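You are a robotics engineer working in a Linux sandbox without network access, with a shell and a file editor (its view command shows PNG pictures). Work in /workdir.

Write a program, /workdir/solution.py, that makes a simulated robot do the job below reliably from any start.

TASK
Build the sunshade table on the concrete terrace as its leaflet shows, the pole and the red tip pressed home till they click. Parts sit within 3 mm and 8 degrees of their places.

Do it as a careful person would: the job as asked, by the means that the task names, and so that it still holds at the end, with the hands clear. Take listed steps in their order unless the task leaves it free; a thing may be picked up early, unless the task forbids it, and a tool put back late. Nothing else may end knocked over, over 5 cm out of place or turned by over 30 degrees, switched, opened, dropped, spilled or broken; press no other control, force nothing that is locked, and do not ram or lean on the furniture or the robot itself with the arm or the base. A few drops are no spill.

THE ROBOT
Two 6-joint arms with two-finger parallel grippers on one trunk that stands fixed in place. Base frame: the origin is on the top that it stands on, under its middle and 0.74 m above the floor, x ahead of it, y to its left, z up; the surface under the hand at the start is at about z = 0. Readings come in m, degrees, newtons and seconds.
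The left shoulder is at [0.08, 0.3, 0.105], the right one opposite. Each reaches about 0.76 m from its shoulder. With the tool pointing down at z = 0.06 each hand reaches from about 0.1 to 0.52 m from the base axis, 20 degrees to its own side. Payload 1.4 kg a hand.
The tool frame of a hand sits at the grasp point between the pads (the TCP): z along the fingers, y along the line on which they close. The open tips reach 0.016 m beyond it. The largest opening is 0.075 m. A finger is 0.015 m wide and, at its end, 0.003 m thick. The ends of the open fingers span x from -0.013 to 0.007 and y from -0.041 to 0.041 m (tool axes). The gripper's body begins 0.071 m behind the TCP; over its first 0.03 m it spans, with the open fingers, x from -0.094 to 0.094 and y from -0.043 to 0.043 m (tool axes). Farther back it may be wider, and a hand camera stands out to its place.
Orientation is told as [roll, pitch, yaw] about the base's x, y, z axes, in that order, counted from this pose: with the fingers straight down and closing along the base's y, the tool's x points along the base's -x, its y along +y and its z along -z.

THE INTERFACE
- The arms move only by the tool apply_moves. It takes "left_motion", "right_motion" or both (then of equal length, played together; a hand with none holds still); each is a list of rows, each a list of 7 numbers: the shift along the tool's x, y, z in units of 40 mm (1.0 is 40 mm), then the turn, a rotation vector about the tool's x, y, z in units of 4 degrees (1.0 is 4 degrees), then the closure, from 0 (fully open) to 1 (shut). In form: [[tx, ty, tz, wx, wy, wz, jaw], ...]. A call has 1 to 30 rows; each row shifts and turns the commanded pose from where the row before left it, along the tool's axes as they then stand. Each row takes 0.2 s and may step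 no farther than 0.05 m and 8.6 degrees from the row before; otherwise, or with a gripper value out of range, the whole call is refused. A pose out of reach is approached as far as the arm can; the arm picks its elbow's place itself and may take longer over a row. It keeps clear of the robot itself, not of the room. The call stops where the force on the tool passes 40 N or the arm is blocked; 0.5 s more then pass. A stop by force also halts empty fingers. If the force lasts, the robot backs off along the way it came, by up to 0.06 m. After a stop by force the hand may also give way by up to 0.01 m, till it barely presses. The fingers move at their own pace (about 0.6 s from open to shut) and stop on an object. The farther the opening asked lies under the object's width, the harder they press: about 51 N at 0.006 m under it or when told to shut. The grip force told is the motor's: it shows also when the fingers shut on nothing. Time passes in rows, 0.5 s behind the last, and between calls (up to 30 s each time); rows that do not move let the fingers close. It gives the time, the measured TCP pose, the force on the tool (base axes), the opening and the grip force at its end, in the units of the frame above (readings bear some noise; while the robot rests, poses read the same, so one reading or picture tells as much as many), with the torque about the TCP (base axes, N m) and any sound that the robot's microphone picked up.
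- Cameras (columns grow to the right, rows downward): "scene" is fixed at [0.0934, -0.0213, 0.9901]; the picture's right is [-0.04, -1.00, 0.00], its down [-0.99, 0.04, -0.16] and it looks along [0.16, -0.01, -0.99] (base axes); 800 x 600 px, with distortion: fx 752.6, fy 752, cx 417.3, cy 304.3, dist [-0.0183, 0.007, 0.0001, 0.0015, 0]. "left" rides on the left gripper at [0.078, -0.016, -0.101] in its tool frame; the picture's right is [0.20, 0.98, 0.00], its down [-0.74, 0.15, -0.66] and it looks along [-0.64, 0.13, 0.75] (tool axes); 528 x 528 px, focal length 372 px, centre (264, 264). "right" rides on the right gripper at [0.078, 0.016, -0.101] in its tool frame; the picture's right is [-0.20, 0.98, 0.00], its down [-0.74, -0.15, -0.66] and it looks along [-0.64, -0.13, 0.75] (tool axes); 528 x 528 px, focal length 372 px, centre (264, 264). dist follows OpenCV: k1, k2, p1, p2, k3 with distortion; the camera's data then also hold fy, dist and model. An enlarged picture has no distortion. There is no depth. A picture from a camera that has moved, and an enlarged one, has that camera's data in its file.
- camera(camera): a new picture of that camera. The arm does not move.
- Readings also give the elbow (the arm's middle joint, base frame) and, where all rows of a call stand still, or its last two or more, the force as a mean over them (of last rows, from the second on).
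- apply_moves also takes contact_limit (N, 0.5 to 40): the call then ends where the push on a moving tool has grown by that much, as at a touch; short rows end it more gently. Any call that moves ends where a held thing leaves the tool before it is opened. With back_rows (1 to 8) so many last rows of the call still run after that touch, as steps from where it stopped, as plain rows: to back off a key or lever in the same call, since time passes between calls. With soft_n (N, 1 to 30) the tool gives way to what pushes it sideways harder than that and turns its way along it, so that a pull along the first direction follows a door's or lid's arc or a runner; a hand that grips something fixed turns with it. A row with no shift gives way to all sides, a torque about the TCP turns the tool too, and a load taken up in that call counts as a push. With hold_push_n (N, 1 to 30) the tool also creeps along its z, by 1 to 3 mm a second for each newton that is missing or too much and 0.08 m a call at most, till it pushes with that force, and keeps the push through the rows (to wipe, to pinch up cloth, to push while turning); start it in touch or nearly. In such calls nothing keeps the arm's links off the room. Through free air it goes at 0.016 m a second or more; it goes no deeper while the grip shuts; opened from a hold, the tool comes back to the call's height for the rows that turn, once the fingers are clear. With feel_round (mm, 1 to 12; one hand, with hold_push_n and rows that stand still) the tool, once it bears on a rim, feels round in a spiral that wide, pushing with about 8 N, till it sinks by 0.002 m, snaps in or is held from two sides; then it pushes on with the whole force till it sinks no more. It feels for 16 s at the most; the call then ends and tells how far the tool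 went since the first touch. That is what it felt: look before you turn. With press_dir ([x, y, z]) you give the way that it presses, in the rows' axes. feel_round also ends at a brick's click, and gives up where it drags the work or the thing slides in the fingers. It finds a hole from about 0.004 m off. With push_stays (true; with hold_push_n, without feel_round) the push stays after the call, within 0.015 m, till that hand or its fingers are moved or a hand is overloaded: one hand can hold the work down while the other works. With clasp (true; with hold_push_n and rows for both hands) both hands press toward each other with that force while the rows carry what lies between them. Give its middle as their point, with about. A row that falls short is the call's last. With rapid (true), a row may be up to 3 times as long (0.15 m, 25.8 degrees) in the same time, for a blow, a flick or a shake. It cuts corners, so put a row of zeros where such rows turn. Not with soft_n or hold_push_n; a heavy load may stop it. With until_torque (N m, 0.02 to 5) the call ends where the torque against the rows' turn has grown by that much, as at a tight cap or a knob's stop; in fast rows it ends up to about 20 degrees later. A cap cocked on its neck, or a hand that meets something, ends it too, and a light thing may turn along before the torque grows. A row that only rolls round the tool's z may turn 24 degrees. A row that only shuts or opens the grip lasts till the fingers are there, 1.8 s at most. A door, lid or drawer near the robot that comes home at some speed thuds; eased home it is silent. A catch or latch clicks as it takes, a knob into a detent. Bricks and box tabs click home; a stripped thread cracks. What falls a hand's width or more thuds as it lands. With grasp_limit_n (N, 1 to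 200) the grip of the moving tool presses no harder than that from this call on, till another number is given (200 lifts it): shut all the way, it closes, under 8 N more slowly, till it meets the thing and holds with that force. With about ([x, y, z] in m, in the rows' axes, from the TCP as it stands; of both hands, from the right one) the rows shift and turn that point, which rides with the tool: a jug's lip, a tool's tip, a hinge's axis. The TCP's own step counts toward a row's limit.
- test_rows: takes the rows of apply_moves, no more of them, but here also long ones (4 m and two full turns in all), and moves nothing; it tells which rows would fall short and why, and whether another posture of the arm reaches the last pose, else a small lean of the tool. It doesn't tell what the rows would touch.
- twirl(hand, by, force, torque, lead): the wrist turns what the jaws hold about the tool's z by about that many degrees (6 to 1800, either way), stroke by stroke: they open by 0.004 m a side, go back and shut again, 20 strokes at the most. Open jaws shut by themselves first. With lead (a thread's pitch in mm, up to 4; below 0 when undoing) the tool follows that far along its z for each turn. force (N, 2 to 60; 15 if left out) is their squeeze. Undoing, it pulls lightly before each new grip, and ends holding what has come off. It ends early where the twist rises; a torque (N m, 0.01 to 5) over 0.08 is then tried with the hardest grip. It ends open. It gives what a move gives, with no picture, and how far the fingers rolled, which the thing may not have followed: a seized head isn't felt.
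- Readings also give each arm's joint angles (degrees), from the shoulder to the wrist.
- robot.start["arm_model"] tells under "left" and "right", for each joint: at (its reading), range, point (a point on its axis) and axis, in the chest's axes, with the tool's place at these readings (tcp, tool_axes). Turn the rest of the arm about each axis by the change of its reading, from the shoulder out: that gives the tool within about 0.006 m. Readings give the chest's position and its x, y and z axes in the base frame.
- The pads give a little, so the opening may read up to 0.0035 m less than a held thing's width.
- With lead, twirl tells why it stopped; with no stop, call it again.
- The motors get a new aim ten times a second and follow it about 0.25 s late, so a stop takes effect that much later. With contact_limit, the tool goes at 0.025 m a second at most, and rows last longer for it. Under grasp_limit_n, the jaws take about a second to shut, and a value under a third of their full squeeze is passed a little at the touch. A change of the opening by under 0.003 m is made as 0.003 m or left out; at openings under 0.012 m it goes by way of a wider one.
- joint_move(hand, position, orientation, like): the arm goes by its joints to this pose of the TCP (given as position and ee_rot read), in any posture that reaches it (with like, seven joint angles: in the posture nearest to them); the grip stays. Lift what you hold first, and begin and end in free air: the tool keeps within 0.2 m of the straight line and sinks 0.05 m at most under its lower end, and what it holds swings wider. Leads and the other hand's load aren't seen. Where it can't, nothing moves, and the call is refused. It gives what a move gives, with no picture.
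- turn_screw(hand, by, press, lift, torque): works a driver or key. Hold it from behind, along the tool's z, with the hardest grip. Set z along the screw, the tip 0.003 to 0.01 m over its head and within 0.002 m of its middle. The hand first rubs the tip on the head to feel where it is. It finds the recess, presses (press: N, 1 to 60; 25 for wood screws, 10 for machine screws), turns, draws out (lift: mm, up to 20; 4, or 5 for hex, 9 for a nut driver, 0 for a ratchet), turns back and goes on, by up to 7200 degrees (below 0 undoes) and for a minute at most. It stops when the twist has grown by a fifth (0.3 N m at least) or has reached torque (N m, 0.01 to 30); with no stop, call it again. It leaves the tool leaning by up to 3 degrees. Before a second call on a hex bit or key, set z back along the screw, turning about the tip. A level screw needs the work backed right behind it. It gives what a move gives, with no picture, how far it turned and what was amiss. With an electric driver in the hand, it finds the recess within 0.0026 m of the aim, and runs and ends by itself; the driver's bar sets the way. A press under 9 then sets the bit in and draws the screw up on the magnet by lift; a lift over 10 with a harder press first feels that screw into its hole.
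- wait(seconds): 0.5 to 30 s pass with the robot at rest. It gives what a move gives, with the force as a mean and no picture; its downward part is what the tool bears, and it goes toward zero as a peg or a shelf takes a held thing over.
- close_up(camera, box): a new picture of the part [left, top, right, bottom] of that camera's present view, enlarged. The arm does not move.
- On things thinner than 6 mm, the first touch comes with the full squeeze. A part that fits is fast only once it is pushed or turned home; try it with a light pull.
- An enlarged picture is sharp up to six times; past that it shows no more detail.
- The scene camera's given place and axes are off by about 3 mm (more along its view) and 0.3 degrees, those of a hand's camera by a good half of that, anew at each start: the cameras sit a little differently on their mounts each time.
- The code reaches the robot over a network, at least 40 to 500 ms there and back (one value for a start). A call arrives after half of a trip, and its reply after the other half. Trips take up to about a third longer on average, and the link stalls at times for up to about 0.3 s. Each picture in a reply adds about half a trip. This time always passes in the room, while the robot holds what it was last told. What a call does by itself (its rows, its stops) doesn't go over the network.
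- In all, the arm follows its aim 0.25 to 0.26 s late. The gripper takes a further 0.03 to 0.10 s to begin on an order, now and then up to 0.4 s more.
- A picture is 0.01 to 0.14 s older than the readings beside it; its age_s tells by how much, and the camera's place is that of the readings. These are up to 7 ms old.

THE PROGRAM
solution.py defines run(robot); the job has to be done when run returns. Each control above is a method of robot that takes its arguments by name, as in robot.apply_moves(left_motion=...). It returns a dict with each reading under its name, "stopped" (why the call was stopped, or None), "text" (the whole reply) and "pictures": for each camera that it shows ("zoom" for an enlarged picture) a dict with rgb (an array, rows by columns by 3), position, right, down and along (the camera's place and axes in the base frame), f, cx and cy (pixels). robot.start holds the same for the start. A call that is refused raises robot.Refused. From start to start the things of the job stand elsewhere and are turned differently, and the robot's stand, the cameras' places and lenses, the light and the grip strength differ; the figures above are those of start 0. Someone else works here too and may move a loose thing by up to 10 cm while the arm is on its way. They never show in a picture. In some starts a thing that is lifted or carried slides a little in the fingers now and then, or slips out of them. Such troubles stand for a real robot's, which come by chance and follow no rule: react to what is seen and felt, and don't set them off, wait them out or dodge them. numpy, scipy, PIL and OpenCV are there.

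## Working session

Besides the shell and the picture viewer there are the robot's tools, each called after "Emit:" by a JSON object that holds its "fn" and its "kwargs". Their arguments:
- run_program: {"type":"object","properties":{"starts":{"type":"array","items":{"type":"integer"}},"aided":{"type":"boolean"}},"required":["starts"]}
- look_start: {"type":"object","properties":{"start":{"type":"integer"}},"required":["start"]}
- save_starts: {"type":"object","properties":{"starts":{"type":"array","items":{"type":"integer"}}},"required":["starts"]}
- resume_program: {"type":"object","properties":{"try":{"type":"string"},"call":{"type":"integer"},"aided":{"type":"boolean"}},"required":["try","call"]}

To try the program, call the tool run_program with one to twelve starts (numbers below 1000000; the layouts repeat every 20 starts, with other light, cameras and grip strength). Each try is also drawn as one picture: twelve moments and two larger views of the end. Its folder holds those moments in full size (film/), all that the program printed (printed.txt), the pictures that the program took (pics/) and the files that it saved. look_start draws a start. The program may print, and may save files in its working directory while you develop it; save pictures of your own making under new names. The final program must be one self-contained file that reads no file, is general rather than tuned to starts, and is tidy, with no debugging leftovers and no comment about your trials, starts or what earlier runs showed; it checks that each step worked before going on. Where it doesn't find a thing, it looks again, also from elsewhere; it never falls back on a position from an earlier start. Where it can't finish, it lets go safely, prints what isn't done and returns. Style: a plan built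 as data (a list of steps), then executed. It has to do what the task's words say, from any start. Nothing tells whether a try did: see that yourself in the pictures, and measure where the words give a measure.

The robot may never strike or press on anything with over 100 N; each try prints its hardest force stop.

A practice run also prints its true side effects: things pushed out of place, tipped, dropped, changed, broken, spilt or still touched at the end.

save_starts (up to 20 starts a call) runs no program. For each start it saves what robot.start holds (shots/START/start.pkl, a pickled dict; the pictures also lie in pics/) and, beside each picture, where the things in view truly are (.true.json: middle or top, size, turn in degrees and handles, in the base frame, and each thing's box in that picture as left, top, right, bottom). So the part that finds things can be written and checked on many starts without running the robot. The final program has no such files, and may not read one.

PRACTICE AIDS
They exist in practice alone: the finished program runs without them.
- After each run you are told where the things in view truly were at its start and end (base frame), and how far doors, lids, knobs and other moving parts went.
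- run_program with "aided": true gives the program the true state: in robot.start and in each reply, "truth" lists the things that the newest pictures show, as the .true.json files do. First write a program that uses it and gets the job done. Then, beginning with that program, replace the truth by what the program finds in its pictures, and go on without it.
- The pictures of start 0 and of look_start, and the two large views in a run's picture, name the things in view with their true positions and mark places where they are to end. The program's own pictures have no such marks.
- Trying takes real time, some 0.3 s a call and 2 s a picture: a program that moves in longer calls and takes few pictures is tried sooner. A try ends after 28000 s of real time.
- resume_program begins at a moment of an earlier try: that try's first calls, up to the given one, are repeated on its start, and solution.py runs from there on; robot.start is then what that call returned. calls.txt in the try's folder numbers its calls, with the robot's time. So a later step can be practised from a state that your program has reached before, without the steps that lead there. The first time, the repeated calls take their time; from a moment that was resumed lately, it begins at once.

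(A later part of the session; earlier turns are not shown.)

View /workdir/view/a.png

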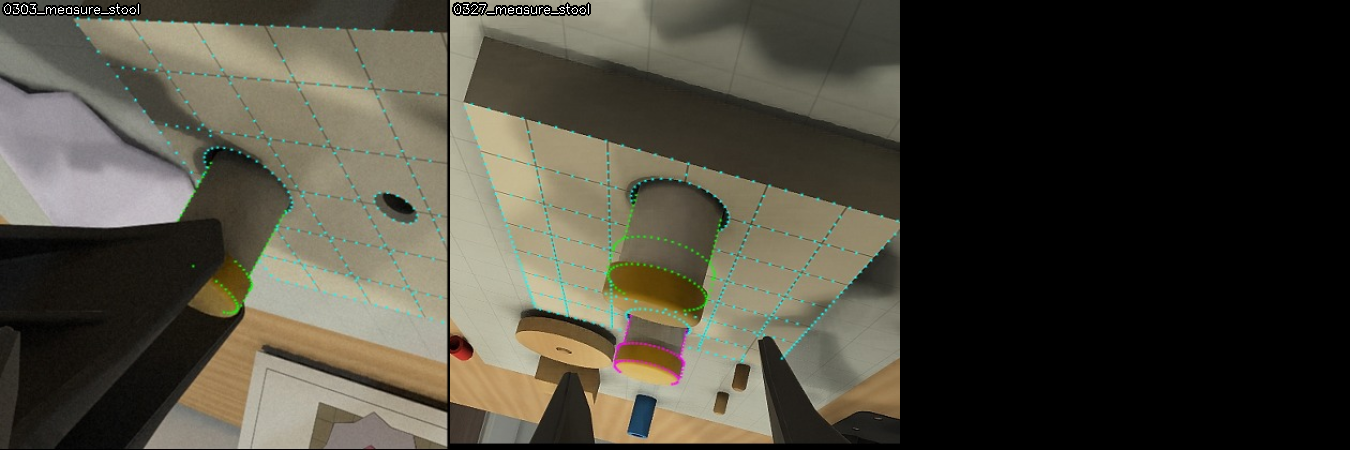

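```bash
cd /workdir; for s in 3 15; do grep "TRUE bamboo\|snap'" runs/022_start$s/log.txt | cut -c1-200; done; grep -h "TRUE bamboo" runs/021_start1*/log.txt | cut -c1-100; grep -v "scores\|terrace \[\|review\|canopy" runs/022_start15/log.txt | sed -n '/^\[116[0-9]/,$p' | cut -c1-210 | head -80
```

```text
[482 124s] TEXT ['heard: snap'] None
[493 124s]   TRUE bamboo pole [ 0.  0. 84.] {'yaw': 167.0, 'tilt': 180} terrace [330.  20.  15.] {'yaw': -90.0, 'tilt': 0}
[547 191s] TEXT ['heard: snap'] None
[558 191s]   TRUE bamboo pole [ 0.  0. 84.] {'yaw': -180.0, 'tilt': 0} terrace [330. -30.  15.] {'yaw': -90.0, 'tilt': 0}
[307 96s]   TRUE bamboo pole [ 0.  0. 84.] {'yaw': 80.0, 'tilt': 0} terrace [330. -30.  15.] {'yaw':
[294 97s]   TRUE bamboo pole [ 0.  0. 84.] {'yaw': 22.0, 'tilt': 0} terrace [330. -80.  15.] {'yaw':
[289 89s]   TRUE bamboo pole [ 0.  0. 84.] {'yaw': 31.0, 'tilt': 0} terrace [330. -80.  15.] {'yaw':
[338 105s]   TRUE bamboo pole [ 0.  0. 84.] {'yaw': 20.0, 'tilt': 0} terrace [330. -30.  15.] {'yaw'
[430 139s]   TRUE bamboo pole [ 0.  0. 84.] {'yaw': 10.0, 'tilt': 0} terrace [281. -30.  15.] {'yaw'
[298 96s]   TRUE bamboo pole [ 0.  0. 84.] {'yaw': 22.0, 'tilt': 0} terrace [330. -80.  15.] {'yaw':
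[375 119s]   TRUE bamboo pole [ 0.  0. 84.] {'yaw': 113.0, 'tilt': 0} terrace [330. -80.  15.] {'yaw
[1161 299s]   gripped left width 13.2 of 14.0 left 0.6
[1166 299s]   support red tip 0.84 0.66 44
[1166 299s]   in hand [-0.6  0.   0.4] [-0.   0.1  0.2] width 13.2
[1167 300s] TEXT ['stopped in row 24 (left hand): the held thing left the tool; the commanded pose is now the measured one'] stopped in row 24 (left hand): the held thing left the tool; the commanded pose is no
[1167 300s] TROUBLE the left arm was stopped: stopped in row 24 (left hand): the held thing left the tool; the commanded pose is now the measured one
[1170 300s] ===== red tip onto the pole
[1176 303s]   support red tip 0.91 0.83 98
[1176 303s]   at red tip [-68.2 267.8  13. ] tilt 89.5 err [-1.4 -0.7 -0. ] true tilt 90
[1176 304s] plan red tip left 21.6
[1176 307s]   via [240. 240.   6.] [0. 0. 1.] left 20.7, onward 8.9
[1176 318s]   via [320. 160.   6.] [0. 0. 1.] left 20.3, onward 9.3
[1179 319s]   relook [-0.1  1.2 -0.2]
[1179 319s]   support red tip 0.82 0.56 54
[1184 319s]   gripped left width 13.0 of 13.6 left -0.3
[1188 320s]   support red tip 0.80 0.55 36
[1188 320s]   in hand [-0.5  0.  -0.2] [-0. -0.  0.] width 13.0
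[1191 321s]   support red tip 0.59 0.33 38
[1191 321s]   support red tip 0.90 0.50 35
[1191 321s]   in hand [ 0.1  0.  -0.2] [ 0.1  5.2 -0.1] width 13.0
[1215 325s] plan red tip right 5.0
[1220 327s]   relook [1.  0.8 0.7]
[1220 327s]   support red tip 0.86 0.96 79
[1231 327s]   gripped right width 13.2 of 14.0 left 0.1
[1234 327s]   support red tip 0.50 0.82 54
[1234 328s]   support red tip 0.70 0.58 55
[1234 328s]   support red tip 0.65 0.87 53
[1234 328s]   support red tip 0.56 0.90 51
[1234 328s]   in hand [-0.3 -0.6  0. ] [  0.7 -12.1  -0.2] width 13.2
[1235 328s] DROP red tip [308.3 165.6  25. ]
[1237 328s] TROUBLE let go on purpose
[1241 329s] ===== red tip onto the pole
[1246 337s] TROUBLE the red tip sits badly in the fingers
[1248 337s] ===== red tip onto the pole
[1250 338s] TEXT ['stopped in row 7 (right hand): the held thing left the tool; the commanded pose is now the measured one'] stopped in row 7 (right hand): the held thing left the tool; the commanded pose is no
[1250 338s] TROUBLE the right arm was stopped: stopped in row 7 (right hand): the held thing left the tool; the commanded pose is now the measured one
[1253 338s] ===== red tip onto the pole
[1259 342s]   support red tip 0.92 0.91 97
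[1259 342s]   at red tip [  64.4 -341.4    7. ] tilt 89.7 err [ 3.1 -0.3  0. ] true tilt 90
[1259 343s] plan red tip right 26.9
[1264 355s]   relook [-1.  -1.1  0.3]
[1264 355s]   support red tip 0.87 1.00 56
[1275 355s]   gripped right width 13.4 of 14.0 left -0.8
[1284 355s]   support red tip 0.88 0.77 35
[1284 355s]   in hand [-0.3 -0.5 -0.5] [ 0.   0.  -0.1] width 13.4
[1287 356s]   support red tip 0.89 0.63 33
[1287 356s]   in hand [-0.1 -0.   0.1] [ 0.  0. -0.] width 13.4
[1291 357s]   line up [-2.4  1.3  9.4] tilt [ 6.  -1.4] drift [-3.9 -0.2  0.2] ways [] [[41, 35], [61, 91]]
[1296 361s]   line up [-3.1  5.4 11. ] tilt [18.3 -6.8] drift [-14.6   1.3   1.6] ways [] [[13, 5], [13, 92], [27, 86]]
[1297 365s] TEXT ['the left forearm leant on something, up to 13 N'] None
[1300 366s]   line up [-10.7   9.1  11. ] tilt [12.2 -7.6] drift [-55.5  23.3   7.4] ways [] [[0, 0], [0, 100], [34, 82], [34, 85]]
[1302 367s]   line up [-53.3  21.   17.2] tilt [ 5.9 -2.7] drift [-77.7  43.1   3.6] ways [] [[0, 0], [0, 0], [0, 73], [0, 87], [0, 90]]
[1302 367s] TROUBLE the red tip and its seat are not seen from two sides
[1322 367s] TEXT ['right hand out of reach, approached as far as the arm can: row 1 (row 1: joint 4 at its end (1 is at the shoulder); short by 0.004 m and 0.0 degrees)'] None
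[1322 367s] ===== red tip onto the pole
[1322 387s] TROUBLE no free way for the left arm
[1337 387s] TEXT ['right hand out of reach, approached as far as the arm can: row 1 (row 1: joint 4 at its end (1 is at the shoulder); short by 0.011 m and 0.0 degrees)'] None
[1337 387s] ===== red tip onto the pole
[1337 403s] TROUBLE no free way for the left arm
[1343 403s] TEXT ['right hand out of reach, approached as far as the arm can: row 1 (row 1: joint 4 at its end (1 is at the shoulder); short by 0.004 m and 1.0 degrees)'] None
[1343 403s] ===== red tip onto the pole
[1343 419s] TROUBLE no free way for the left arm
```

```bash
cd /workdir && wc -l src/* && cat src/00_head* src/10_math* src/20_shapes* src/25_kit*
```

```text
    23 src/00_head.py
    87 src/10_math.py
   137 src/20_shapes.py
   136 src/25_kit.py
   212 src/30_vision.py
    73 src/40_chain.py
   262 src/42_arm.py
   109 src/50_room.py
   184 src/60_setup.py
   181 src/65_find.py
   214 src/70_grasp.py
   219 src/75_sight.py
   262 src/80_build.py
  2099 total
"""Builds the toy sunshade table on its terrace, step by step as the leaflet shows.

Everything is measured in pictures: the scene camera finds the things, the hand cameras
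calibrate the arms on the terrace and line each part up with its seat.  Lengths are in
metres and angles in radians unless a name says otherwise.
"""
from collections import Counter, namedtuple
from contextlib import suppress

import cv2
import numpy as np
from scipy.optimize import least_squares
from scipy.spatial.transform import Rotation

MM = 1e-3
DEG = np.pi / 180
HANDS = ('left', 'right')
EX, EY, EZ = np.eye(3)


class Trouble(Exception):
    """An attempt at a step did not work."""


# ---------------------------------------------------------------- poses

def norm(v):
    return np.linalg.norm(v, axis=-1)


def unit(v):
    return v / (norm(v)[..., None] + 1e-12)


def turn(vector):
    return Rotation.from_rotvec(vector).as_matrix()


def turn_of(matrix):
    return Rotation.from_matrix(matrix).as_rotvec()


def about(axis, angle):
    """Rotations about the x (0), y (1) or z (2) axis."""
    i, j = (axis + 1) % 3, (axis + 2) % 3
    out = np.zeros(np.shape(angle) + (3, 3))
    out[..., axis, axis] = 1
    out[..., i, i] = out[..., j, j] = np.cos(angle)
    out[..., j, i] = np.sin(angle)
    out[..., i, j] = -np.sin(angle)
    return out


def pose(rotation=np.eye(3), place=(0, 0, 0)):
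    shape = np.broadcast_shapes(np.shape(rotation)[:-2], np.shape(place)[:-1])
    out = np.zeros(shape + (4, 4))
    out[..., :3, :3], out[..., :3, 3], out[..., 3, 3] = rotation, place, 1
    return out


def shift(x=0.0, y=0.0, z=0.0):
    return pose(place=np.stack(np.broadcast_arrays(x, y, z), -1))


def spin(angle):
    return pose(about(2, angle))


def twist(x):
    return pose(turn(x[..., 3:]), x[..., :3])


def inverse(frame):
    back = np.swapaxes(frame[..., :3, :3], -1, -2)
    return pose(back, -(back @ frame[..., :3, 3:])[..., 0])


def carry(frame, points):
    """Points (n, 3) given in a frame, or in each of many frames, in the parent's axes."""
    return points @ np.swapaxes(frame[..., :3, :3], -1, -2) + frame[..., None, :3, 3]


def aligning(a, b):
    """The smallest rotation that takes direction a to direction b."""
    axis = np.cross(a, b)
    return turn(unit(axis) * np.arctan2(norm(axis), np.dot(a, b)))


def heading(v):
    return np.arctan2(v[..., 1], v[..., 0])


def wrap(angle, period=2 * np.pi):
    return (angle + period / 2) % period - period / 2


def combine(*values):
    """All combinations of the given values, as one flat array for each."""
    return [a.ravel() for a in np.meshgrid(*values, indexing='ij')]


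def tool_reading(reply, hand):
    tilt = Rotation.from_euler('xyz', reply[hand + '_ee_rot'], degrees=True).as_matrix()
    return pose(tilt @ about(1, np.pi), reply[hand + '_position'])


def camera_reading(picture):
    axes = np.column_stack([picture[k] for k in ('right', 'down', 'along')])
    return pose(turn(turn_of(axes)), picture['position'])


# ---------------------------------------------------------------- shapes
# An edge is a row: point, direction, and 1 for a thin dark line or 0 for a step in colour.

def segment(a, b, spacing, thin=0):
    a, b = np.asarray(a, float), np.asarray(b, float)
    n = max(2, int(norm(b - a) / spacing))
    along = (np.arange(n)[:, None] + 0.5) / n
    return np.c_[a + along * (b - a), np.tile(unit(b - a), (n, 1)), np.full(n, thin)]


def loop(corners, spacing, thin=0):
    return np.vstack([segment(a, b, spacing, thin) for a, b in zip(corners, np.roll(corners, -1, 0))])


def circle(radius, z, y=0.0, spacing=2.5 * MM):
    n = int(np.clip(2 * np.pi * radius / spacing, 8, 48))
    c, s = np.cos(np.arange(n) * 2 * np.pi / n), np.sin(np.arange(n) * 2 * np.pi / n)
    return np.c_[radius * c, y + radius * s, np.full(n, z), -s, c, np.zeros((n, 2))]


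class Box:
    """A block between two corners (mm); its upper rim and any marks show as edges."""

    colours = ()

    def __init__(self, low, high, spacing=4, marks=()):
        self.low, self.high = np.array(low) * MM, np.array(high) * MM
        (x0, y0, _), (x1, y1, z) = self.low, self.high
        rim = loop([(x0, y0, z), (x1, y0, z), (x1, y1, z), (x0, y1, z)], spacing * MM)
        self.fixed_edges = np.vstack([rim, *marks])
        self.skin = np.transpose(combine(*zip(self.low, self.high)))

    def distance(self, points):
        out = np.maximum(self.low - points, points - self.high)
        return norm(np.maximum(out, 0)) + np.minimum(out.max(-1), 0)

    def inside(self, points, depth):
        return np.maximum(self.low - points, points - self.high).max(-1) < -depth

    def edges(self, eye):
        return self.fixed_edges


class Lathe:
    """A round thing on its z axis; its profile and the rings that show are (radius, height) in mm.

    colours are (name, from, to) bands of height.  With star, it has that polygon as its lowest rim.
    """

    def __init__(self, profile, rings=(), colours=(), star=None):
        self.profile = np.array(profile) * MM
        self.radius, self.height = self.profile.max(0)
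        self.low = np.array([-self.radius, -self.radius, 0])
        self.high = np.array([self.radius, self.radius, self.height])
        self.border = np.vstack([(0, 0), self.profile, (0, self.height)])
        self.sides = list(zip(self.profile[:-1], self.profile[1:]))
        self.rings = np.vstack([circle(*ring, spacing=1.5 * MM) for ring in np.array(rings or profile) * MM])
        self.bores = 2 * norm(self.rings[:, :2]) < self.width(self.rings[:, 2]) - 2 * MM
        self.star = np.zeros((0, 7))
        if star is not None:
            self.star, self.sides = loop(np.array(star) * MM, 3 * MM), self.sides[-1:]
        spacing = max(3 * MM, self.radius / 6)
        nodes = np.vstack([segment((*a, 0), (*b, 0), spacing)[:, :2]
                           for a, b in zip(self.border[:-1], self.border[1:])])
        self.skin = np.vstack([circle(r, z, spacing=spacing)[:, :3] for r, z in nodes])
        self.colours = [(name, self.skin[(self.skin[:, 2] >= a * MM) & (self.skin[:, 2] <= b * MM)])
                        for name, a, b in colours]

    def width(self, z):
        return 2 * np.interp(z, self.profile[:, 1], self.profile[:, 0], left=-1, right=-1)

    def distance(self, points):
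        r, z = np.hypot(points[..., 0], points[..., 1]), points[..., 2]
        nearest = np.inf
        for (r0, z0), (dr, dz) in zip(self.border, np.diff(self.border, axis=0)):
            t = np.clip(((r - r0) * dr + (z - z0) * dz) / (dr * dr + dz * dz), 0, 1)
            nearest = np.minimum(nearest, np.hypot(r - r0 - t * dr, z - z0 - t * dz))
        return np.where(2 * r < self.width(z), -nearest, nearest)

    def inside(self, points, depth):
        return self.distance(points) < -depth

    def edges(self, eye):
        edge_on = abs(eye[2] - self.rings[:, 2]) < 0.25 * norm(eye[:2])
        out = [self.star, self.rings[~(edge_on & (self.bores | (self.rings[:, :2] @ eye[:2] < 0)))]]
        for (r0, z0), (r1, z1) in self.sides:
            if z1 - z0 < 2 * MM:
                continue
            ratio = (r0 + (r1 - r0) * (eye[2] - z0) / (z1 - z0)) / (norm(eye[:2]) + 1e-9)
            for sign in (-1, 1) if abs(ratio) < 1 else ():
                way = about(2, heading(eye) + sign * np.arccos(ratio))[:, 0]
                out.append(segment(r0 * way + z0 * EZ, r1 * way + z1 * EZ, 1.5 * MM))
        return np.vstack(out)


class Thing:
    """A shape at a pose in the base frame."""

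    def __init__(self, name, shape, frame=None):
        self.name, self.shape, self.pose = name, shape, frame

    @property
    def middle(self):
        return carry(self.pose, (self.shape.low + self.shape.high)[None] / 2)[0]

    def gap(self, centres, radii, weights=1, limit=60 * MM):
        """The least weighted clearance, up to a limit, of each set of balls from this thing."""
        local = carry(inverse(self.pose), centres)
        gaps = np.maximum(self.shape.low - local, local - self.shape.high).max(-1) - radii
        near = gaps < limit
        gaps[near] = self.shape.distance(local[near]) - np.broadcast_to(radii, near.shape)[near]
        return np.minimum((gaps * weights).min(-1), limit)

    def hides(self, eye, points):
        local = carry(inverse(self.pose), np.vstack([eye, points]))
        rays = local[1:] - local[0] + 1e-12
        ends = (np.array([self.shape.low, self.shape.high])[:, None] - local[0]) / rays
        first, last = np.maximum(ends.min(0).max(1), 0), np.minimum(ends.max(0).min(1), 1)
        hit = first < last
        along = first[hit, None] + (last - first)[hit, None] * np.linspace(0.02, 0.98, 20)
        hit[hit] = self.shape.inside(local[0] + along[..., None] * rays[hit, None], 0.15 * MM).any(1)
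        return hit


class Balls:
    """Balls (rows of centre and radius) that stand for an arm."""

    def __init__(self, balls):
        self.centres, self.radii = balls[:, :3], balls[:, 3]

    def hides(self, eye, points):
        to, rays = self.centres - eye, points - eye
        along = np.clip(rays @ to.T / (rays ** 2).sum(1)[:, None], 0, 1)
        miss = norm(along[..., None] * rays[:, None] - to)
        return (miss < self.radii + 0.8 * MM)[:, norm(to) > self.radii + 8 * MM].any(1)


# ---------------------------------------------------------------- the kit
# The terrace and what stands about it are given in the frame of the site: on the table
# under the terrace's middle, x toward the leaflet, y along the work board.

COLOURS = {  # hue and its spread in degrees, least and most saturation
    'yellow': (46, 10, 0.56, 2), 'white': (0, 400, -0.02, 0.3), 'wood': (36, 12, 0.33, 0.85), 'blue': (207, 25, 0.25, 2),
    'pink': (339, 17, 0.26, 0.8), 'lavender': (305, 80, 0.008, 0.22), 'red': (4, 15, 0.52, 2)}
SURFACES = ('table', 'board', 'terrace')
DECK = 24 * MM
POLE_TOP = 157 * MM
WELL = 48 * MM
POINTS = 9
BORE = 4.45
HUB = 8.95


def terrace_marks():
    lines = [segment((x, -67 * MM, DECK), (x, 67 * MM, DECK), 4 * MM, 1) for x in np.arange(-40, 41, 20) * MM]
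    lines += [segment((-52 * MM, y, DECK), (52 * MM, y, DECK), 4 * MM, 1) for y in np.arange(-50, 51, 20) * MM]
    lines, rims = np.vstack(lines), []
    for y, radius in (-WELL, 13.7 * MM), (0, 5.8 * MM), (WELL, 13.7 * MM):
        lines = lines[np.hypot(lines[:, 0], lines[:, 1] - y) > radius + 3 * MM]
        rims.append(circle(radius, DECK, y))
    return rims + [lines]


def canopy(radius, notch_height, shoulder, height, colour):
    angles = np.arange(2 * POINTS) * np.pi / POINTS
    radii = np.tile([radius, 0.87 * radius], POINTS)
    star = np.c_[radii * np.cos(angles), radii * np.sin(angles), np.tile([0.7, notch_height], POINTS)]
    return Lathe([(radius, 0.5), (0.87 * radius, notch_height - 0.3), (HUB, shoulder), (HUB, height)],
                 [(HUB, shoulder), (HUB, height), (BORE, height)], [(colour, 3, height + 1)], star)


def tube(radius, height, colour):
    rings = [(r, z) for r in (BORE, radius) for z in (0, height)]
    return Lathe([(radius, 0), (radius, height)], rings, [(colour, -1, height + 1)])


TERRACE = Box((-55, -70, 6), (55, 70, 24), marks=terrace_marks())
BOARD = Box((-110, -300, 0), (130, 300, 6), 10)
STAND = Box((35, 222, 6), (75, 262, 24))
PEG = Lathe([(3.5, 0), (3.5, 10)])
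PEGS = (-50, 135, 6), (-50, 205, 6), (50, 150, 6)
BOARD_COLOUR = np.array([186, 186, 172])
TABLE = Box((-2000, -2000, -50), (2000, 2000, 0), 1000)
WALL = Box((370, -2000, 0), (500, 2000, 2000), 1000)
POOLSIDE = Box((-90, -800, 0), (200, -480, 95), 1000)
OTHER_LEAFLET = Box((130, -1200, 0), (500, -440, 280), 1000)
LEAFLET = Box((0, -210, -3), (305, 210, 0), 8)
LEAFLET_ROOM = Box((-5, -220, -15), (312, 220, 4), 1000)
LEAFLET_SLOPE = 60 * DEG
CLUTTER = Box((140, -500, 0), (700, 500, 60), 1000)
ARM_FOOT = Box((-50, -130, 0), (50, 130, 58), 1000)
BOOM = Box((-300, -55, 0), (55, 55, 1000), 1000)


# holds: (height on the part's axis, place along the fingers) in mm, best first.  squeeze: grip force in N.
# leans: the tilts in degrees at which it can rest.  period: the turn in degrees after which it looks the same.
# two_way: both ends are alike.  holder: where the board keeps it, in mm.
Kind = namedtuple('Kind', 'name shape holds squeeze leans period two_way holder', defaults=(10, False, None))

STOOL = Kind('stool', Lathe([(10.9, 0), (12, 1.2), (12, 28.9), (14, 29), (14, 35.5), (12.5, 37)],
                   [(12, 1.2), (12, 28.9), (14, 29), (13.6, 36.3)], [('white', -1, 27), ('yellow', 29.5, 38)]),
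             [(33, 7), (33, 10), (14, 7)], 20, (0, 86, 180))
POLE = Kind('bamboo pole', Lathe([(3, 0), (4, 1), (4, 146), (3, 147)], colours=[('wood', -1, 148)]),
            [(134, 5), (110, 13)], 40, (90,), two_way=True, holder=(55, 242, 10))
SHORT_SLEEVE = Kind('short blue sleeve', tube(8, 30, 'blue'), [(21, 7), (21, 11), (21, 13)], 12, (0, 90), two_way=True)
LONG_SLEEVE = Kind('long pink sleeve', tube(8, 50, 'pink'), [(40, 7), (38, 11), (38, 13)], 12, (0, 90), two_way=True)
TABLE_TOP = Kind('round table top', tube(27.8, 8, 'wood'), [(4, 10), (6, 13)], 20, (0,), two_way=True, holder=(50, 150, 11))
LARGE_CANOPY = Kind('large canopy', canopy(64, 3.4, 25.6, 42.3, 'lavender'), [(37, 9), (38, 12)], 12, (0,), 360 // POINTS)
SMALL_CANOPY = Kind('small canopy', canopy(34, 2, 13.5, 28.3, 'pink'), [(23, 9), (24, 12)], 12, (0,), 360 // POINTS)
TIP = Kind('red tip', Lathe([(7, 0), (7, 15), (3.9, 20), (1, 21)], [(4.3, 0), (7, 0), (7, 15), (3.9, 20)], [('red', -1, 22)]),
           [(11, 12), (9, 13), (8, 15), (13, 12), (12, 14.5)], 20, (0, 90))


class Part(Thing):
    """A part of the kit; seat is its pose on the terrace once it is built in."""

    def __init__(self, kind):
        super().__init__(kind.name, kind.shape)
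        self.kind, self.seat, self.clicked = kind, None, False

    @property
    def pivot(self):
        """The frame that it rocks about: at its foot if it stands, else at its middle."""
        return self.pose if self.pose[2, 2] > 0.7 else pose(self.pose[:3, :3], self.middle)

    @property
    def size(self):
        return norm(self.shape.high - self.shape.low)

    def lowest(self, frames=None):
        """The height of its lowest point, at its own pose or at others."""
        return carry(self.pose if frames is None else frames, self.shape.skin)[..., 2].min(-1)

    def resting(self):
        """Its poses at rest on the level z = 0, with its middle over the origin."""
        frames = []
        for lean in self.kind.leans:
            period = (180 if self.kind.two_way else 360) if lean % 180 else self.kind.period
            turns = np.arange(0, period, 4 if self.size > 0.09 else 10) * DEG
            leaning = pose(about(1, lean * DEG)) @ shift(z=-self.shape.height / 2)
            frames += list(shift(z=-self.lowest(leaning)) @ spin(turns) @ leaning)
        return np.array(frames)

    def leeway(self, shift_mm, tilt_deg):
        """Play for a fit: shifts along the base's axes, tilts and, for a canopy, its turn."""
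        return [play([self], self.pivot, 0, (tilt_deg, tilt_deg, 4 * (self.kind.period > 10))),
                play([self], pose(place=self.middle), shift_mm, 0)]

    def rockings(self, pivot, tilts):
        """Its pose, and that pose with its axis tilted every way about a point by each of some degrees."""
        tilt, way = combine(np.array(tilts) * DEG, np.arange(0, 360, 45) * DEG)
        hinge = pose(self.pose[:3, :3], pivot)
        return np.array([self.pose, *(hinge @ spin(way) @ pose(about(1, tilt)) @ spin(-way) @ inverse(hinge) @ self.pose)])


# ---------------------------------------------------------------- the plan
# seat: y and z of the part's foot on the terrace, in mm.  mouth: the foot's height when the fit begins.
# on_pole: it goes over the pole, not into the terrace.  press: it has to be pressed till it clicks, with up to so many N.

Step = namedtuple('Step', 'name kind seat mouth on_pole press', defaults=(False, 0))

PLAN = [
    Step('stool into the left well', STOOL, (48, 10.5), 24),
    Step('stool into the right well', STOOL, (-48, 10.5), 24),
    Step('pole into the terrace', POLE, (0, 10), 24, press=39),
    Step('short sleeve onto the pole', SHORT_SLEEVE, (0, 24), 157, on_pole=True),
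    Step('table top onto the pole', TABLE_TOP, (0, 54), 157, on_pole=True),
    Step('long sleeve onto the pole', LONG_SLEEVE, (0, 62), 157, on_pole=True),
    Step('large canopy onto the pole', LARGE_CANOPY, (0, 88), 133, on_pole=True),
    Step('small canopy onto the pole', SMALL_CANOPY, (0, 118), 145, on_pole=True),
    Step('red tip onto the pole', TIP, (0, 147.5), 157, on_pole=True, press=24),
]
```

```bash
cd /workdir && cat src/75_sight*
```

```text
# ---------------------------------------------------------------- looking closely

# Ever larger slips in the fingers: step of the swing in degrees, spans of the slide in mm, and how unlikely it is.
SLIPS = (0, (4, 1, 0), 0), (1.5, (6, 1, 0), 0.1), (4, (12, 1, 9), 0.13), (9, (18, 1, 18), 0.16)


def plane_lattice(view, step, reach):
    return lattice(step, (reach, reach, 0), view.pose[:3, :3])


def swung(frame, pads, step):
    """A held part's pose, swung between the pads by up to eight steps either way."""
    return pads @ pose(about(1, np.unique(np.arange(-8, 9) * step))) @ inverse(pads) @ frame


def upright(off):
    """Whether a pose in a seat's frame stands on the seat's axis."""
    return norm(off[:2, 3]) < 2.5 * MM and norm(off[:2, 2]) < 6 * DEG


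def misturn(off, kind):
    return abs(wrap(heading(off[:, 0]), kind.period * DEG)) if kind.period > 10 else 0.0


def seated(off, kind):
    return upright(off) and abs(off[2, 3]) < 2.5 * MM and misturn(off, kind) < 5.5 * DEG


class Gauge:
    """Measures parts with the hands' cameras: in the fingers, and against their seats."""

    def __init__(self, bench, finder):
        self.bench, self.room, self.finder = bench, bench.room, finder

    def before_grip(self, arm, part):
        """Fits a part that lies under the open hand; tells whether it is still about where it was."""
        view = arm.look(part.middle, part.size + 45 * MM)
        centre = pose(place=part.middle)
        swings = np.arange(-12, 13, 3) * DEG if part.pose[2, 2] < 0.7 or part.kind.period > 10 else np.zeros(1)
        self.finder.refine(view, part, centre @ spin(swings) @ inverse(centre) @ part.pose, 10 * MM)
        if abs(part.lowest() - self.bench.ground(part.middle)) < 2.5 * MM:
            self.finder.prop_up(view, part)
        snap('before ' + part.name, [view], [part], self.room.blockers(), (part.middle, 0.5 * part.size + 0.015))  #D
        log('  relook', (part.middle - centre[:3, 3]) / MM)  #D
        return self.finder.borne_out([view], part, 0.45)

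    def in_fingers(self, arm):
        """Fits the held part in its hand's picture with the least slip that explains it, and gives that view."""
        part, fits = arm.held, []
        view, blockers = arm.look(part.middle, part.size + 50 * MM), self.finder.others(part)
        pads, expected = arm.tool @ PADS, part.pose
        before = arm.in_hand  #D
        aside = unit(np.cross(pads[:3, 1], pads[:3, 3] - view.eye))
        axes = np.c_[aside, pads[:3, 1], np.cross(aside, pads[:3, 1])]
        for swing, spans, handicap in SLIPS:
            shifts = lattice(1 * MM, np.array(spans) * MM, axes)
            part.pose = search([view], [part], swung(expected, pads, swing * DEG), shifts, blockers)[0][1]
            plays = [play([part], pads, (2, 1, 2), (1, 0.4 + swing, 1)), *part.leeway(0, 0)]
            fit([view], [part], plays, self.room.blockers())
            fits.append((self.finder.borne_out([view], part, 0.45) - handicap, part.pose))
            if fits[-1][0] > 0.72:
                break
        merit, part.pose = max(fits, key=lambda entry: entry[0])
        snap('held ' + part.name, [view], [part], self.room.blockers(), (part.middle, 0.5 * part.size + 0.015))  #D
        if merit <= 0:
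            part.pose = expected
            raise Trouble('the %s is not seen in the fingers' % part.name)
        arm.hold(part)
        d = inverse(PADS) @ arm.in_hand @ inverse(before) @ PADS  #D
        log('  in hand', d[:3, 3] / MM, turn_of(d[:3, :3]) / DEG, 'width %.1f' % (arm.width / MM))  #D
        return view

    def landmarks(self, step):
        """What a step's part is lined up with: the terrace and its stools, or the pole and what sits high on it."""
        if not step.on_pole:
            return [self.bench.terrace, *self.bench.built()]
        return [part for part in self.bench.built() if part.seat[2, 3] + part.shape.height > POLE_TOP - 50 * MM]

    def register(self, view, marks, riders=(), reach=9 * MM):
        """Shifts a view, and things that ride with its camera, till it shows landmarks in their places."""
        blockers = [thing for thing in self.room.blockers() if thing not in marks]
        if sum(len(view.outline(mark, blockers + marks)[0]) for mark in marks) < 30:
            return False
        found = search([view], marks, [marks[0].pose], plane_lattice(view, 0.6 * MM, reach), blockers)[0][1]
        for item in view, *riders:
            item.pose = marks[0].pose @ inverse(found) @ item.pose
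        return True

    def outlooks(self, arm, point, subjects, partner=None):
        """Postures in which the arm's camera sees things round a point from the side: angles, bearings, merits."""
        q, cameras = self.room.outlooks(arm, point, (0.18, 0.45), 20 * MM, partner)
        rays = cameras[:, :3, 3] - point
        rise = unit(rays)[:, 2]
        merit = np.clip(1.25 - 1.3 * abs(rise - (0.2 if point[2] > 0.1 else 0.45)), 0, 1) * (1.2 - norm(rays))
        for thing in subjects:
            marks = carry(thing.pose, thing.shape.fixed_edges[:, :3] if thing.name in SURFACES else thing.shape.skin)
            marks = marks[np.argsort(norm(marks - point))[:max(100, len(marks) // 3)]]
            marks = marks[::1 + len(marks) // 25]
            blockers = [b for b in self.room.things() if b is not thing and b.gap(point[None, None], 0, limit=1) < 0.2]
            for i in np.flatnonzero(merit > 0.3):
                hidden = [b.hides(cameras[i, :3, 3], marks) for b in blockers + [self.room.other(arm).body()]]
                merit[i] *= np.sqrt(1 - np.any(hidden, 0).mean())
        return q, heading(rays), merit * (merit > 0.3)

    def line_up(self, arm, step, path):
        """Measures the held part against its seat from two sides; path is what the arm will pass through."""
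        part, helper, marks = arm.held, self.room.other(arm), self.landmarks(step)
        landmark = marks[0]
        mouth = carry(self.bench.terrace.pose, np.array([[0, step.seat[0] * MM, POLE_TOP if step.on_pole else DECK]]))[0]
        centre, span = mouth + 15 * MM * EZ, max(2 * part.shape.radius + 40 * MM, 90 * MM if step.on_pole else 130 * MM)
        own = self.in_fingers(arm)
        views, good = [own], []
        if self.register(own, marks, [part], 4.5 * MM):
            arm.trust(own)
        q, bearings, merit = self.outlooks(helper, mouth, [part, landmark], path)
        for count in range(4):
            taken = [heading(view.eye - mouth) for view in good or views[:self.shows(own, landmark)]]
            if not merit.any():
                break
            sides = abs(np.sin(bearings[:, None] - (np.array(taken) if taken else bearings))) * (1 if taken else merit)
            best = np.argmax(merit * (0.05 + np.minimum(sides.max(1), 0.9)))
            self.room.travel(helper, q[best])
            merit = merit * np.where(abs(wrap(bearings - bearings[best])) < 8 * DEG, 0.5, 1)
            views.append(helper.look(centre, span))
            self.register(views[-1], marks)
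            self.locate(arm, views[-1])
            own.pose = arm.tool @ arm.mount
            self.register(own, [part, *marks], reach=6 * MM)
            pivot = pose(place=mouth)
            plays = [play([part], arm.tool @ PADS, 1, 1.5), play([own, part], pivot, 3, 0.4)]
            plays += [play([view], pivot, 2, 0.3) for view in views[1:]]
            plays += [loose for mark in marks[1:] for loose in mark.leeway(0.3, 1)]
            fit(views, [part, *marks], plays, self.room.blockers())
            arm.trust(own)
            arm.hold(part)
            helper.trust(views[-1])
            good = [view for view in views if self.shows(view, landmark) and self.shows(view, part)]
            ways = np.array([heading(view.eye - mouth) for view in good])
            snap('line ' + part.name, views, [part, *marks], self.room.blockers(), (centre, span / 2))  #D
            log('  line up', (part.pose[:3, 3] - mouth) / MM, 'tilt', part.pose[:2, 2] / DEG, 'drift', (arm.drift @ pivot - pivot)[:3, 3] / MM, 'ways', ways / DEG, [[round(100 * support([v], t, self.room.blockers())[0]) for t in (part, landmark)] for v in views])  #D
            if len(good) > 1 and abs(np.sin(ways[:, None] - ways)).max() > 0.62 - 0.08 * count:
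                return
        raise Trouble('the %s and its seat are not seen from two sides' % part.name)

    def locate(self, arm, view):
        """Finds the held part in the other hand's view: the hand may be a little off, the part swung in its fingers."""
        part, pads = arm.held, arm.tool @ PADS
        step, expected = 1.5 * MM / part.size, part.pose
        found = search([view], [part], swung(expected, pads, step), plane_lattice(view, 0.6 * MM, 10 * MM),
                       self.finder.others(part))
        log('  scores', [(round(turn_of(pads[:3, :3].T @ f[:3, :3] @ expected[:3, :3].T @ pads[:3, :3])[1] / step), round(1000 * s)) for s, f in found[:17]])  #D
        part.pose = max(found, key=lambda entry: entry[0] - 0.003 * norm(entry[1][:3, 2] - expected[:3, 2]) / step)[1]
        arm.drift = pose(place=(part.pose @ inverse(expected) @ pads - pads)[:3, 3]) @ arm.drift

    def shows(self, view, thing):
        edges, _, seen = support([view], thing, self.room.blockers())
        return bool(edges > 0.5 and edges * seen > 11)

    def measure(self, arm, part, step, rises):
        """Fits a part near its present pose in one picture; gives its pose in its seat's frame, or None."""
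        low = carry(part.pose, np.array([[0, 0, min(part.shape.height / 2, 30 * MM)]]))[0]
        view = arm.look(low, max(2 * part.shape.radius + 40 * MM, 130 * MM))
        marks = [self.bench.terrace, *self.bench.built()]
        self.register(view, self.landmarks(step) if low[2] > 0.09 else marks)
        swings = np.arange(-20, 20, 2.5) * DEG if part.kind.period > 10 else np.zeros(1)
        aside = unit(np.cross(view.eye - low, EZ))
        shifts = lattice(0.6 * MM, (4 * MM, 0, rises), np.c_[aside, np.cross(EZ, aside), EZ])
        part.pose = search([view], [part], part.pose @ spin(swings), shifts, self.finder.others(part))[0][1]
        fit([view], [part, *marks], [*part.leeway((0.7, 0.7, 3), 1.5), play([view], pose(place=low), 1.5, 0.3)], self.room.blockers())
        snap('measure ' + part.name, [view], [part, *marks], self.room.blockers(), (low, 0.065))  #D
        off = inverse(self.bench.terrace.pose @ seat_of(step)) @ part.pose
        log('  measured', off[:3, 3] / MM, 'tilt', off[:2, 2] / DEG, 'turn %.1f' % (wrap(heading(off[:, 0]), part.kind.period * DEG) / DEG))  #D
        return off if self.finder.borne_out([view], part, 0.45) else None

    def check_entry(self, arm, step):
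        """Makes sure that the held part has entered its seat: by the other hand's camera, or else by its own."""
        part = arm.held
        off = self.measure(self.room.other(arm), part, step, 10 * MM)
        part.pose = arm.tool @ arm.in_hand
        if off is None:
            self.in_fingers(arm)
            off = inverse(self.bench.terrace.pose @ seat_of(step)) @ part.pose
            log('  by own camera', off[:3, 3] / MM)  #D
        if off[2, 3] > (step.mouth - step.seat[1] - 2) * MM or norm(off[:2, 3]) > 2.5 * MM:
            raise Trouble('the %s has not found its way in' % part.name)

    def turned_canopies(self):
        """The canopies on the pole that the scene camera shows turned out of their places, from below."""
        turned = []
        for step, part in zip(PLAN, self.bench.built()):
            if part.kind.period > 10:
                view, expected = self.bench.look(part.middle, part.size), part.pose
                self.finder.refine(view, part, expected @ spin(np.arange(-20, 20, 2) * DEG), 4 * MM)
                off = inverse(self.bench.terrace.pose @ seat_of(step)) @ part.pose
                snap('review ' + part.name, [view], [part], self.room.blockers())  #D
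                log('  review', part.name, off[:3, 3] / MM, 'turn %.1f' % (misturn(off, part.kind) / DEG))  #D
                if self.finder.borne_out([view], part, 0.6) and misturn(off, part.kind) > 6.5 * DEG:
                    turned.append(part)
                else:
                    part.pose = expected
        return turned

    def inspect(self, part, step):
        """Looks at a part that was let go at its seat, from up to three sides; gives what measure gives."""
        guess, point = part.pose, carry(part.pose, np.array([[0, 0, min(part.shape.height / 2, 30 * MM)]]))[0]
        sides = [(merit, arm, q, bearing) for arm in self.room.arms
                 for q, bearing, merit in zip(*self.outlooks(arm, point, [part]))]
        for _ in range(3):
            sides = [side for side in sides if side[0] and self.room.gap(side[1], side[2][None])[0] > 18 * MM]
            if sides:
                _, arm, q, bearing = max(sides, key=lambda side: side[0] - 0.3 * norm((side[2] - side[1].q) * LEVER))
                self.room.travel(arm, q)
                off = self.measure(arm, part, step, 15 * MM)
                if off is not None:
                    return off
                part.pose, sides = guess, [side for side in sides if abs(wrap(side[3] - bearing)) > 25 * DEG]
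        return None
```

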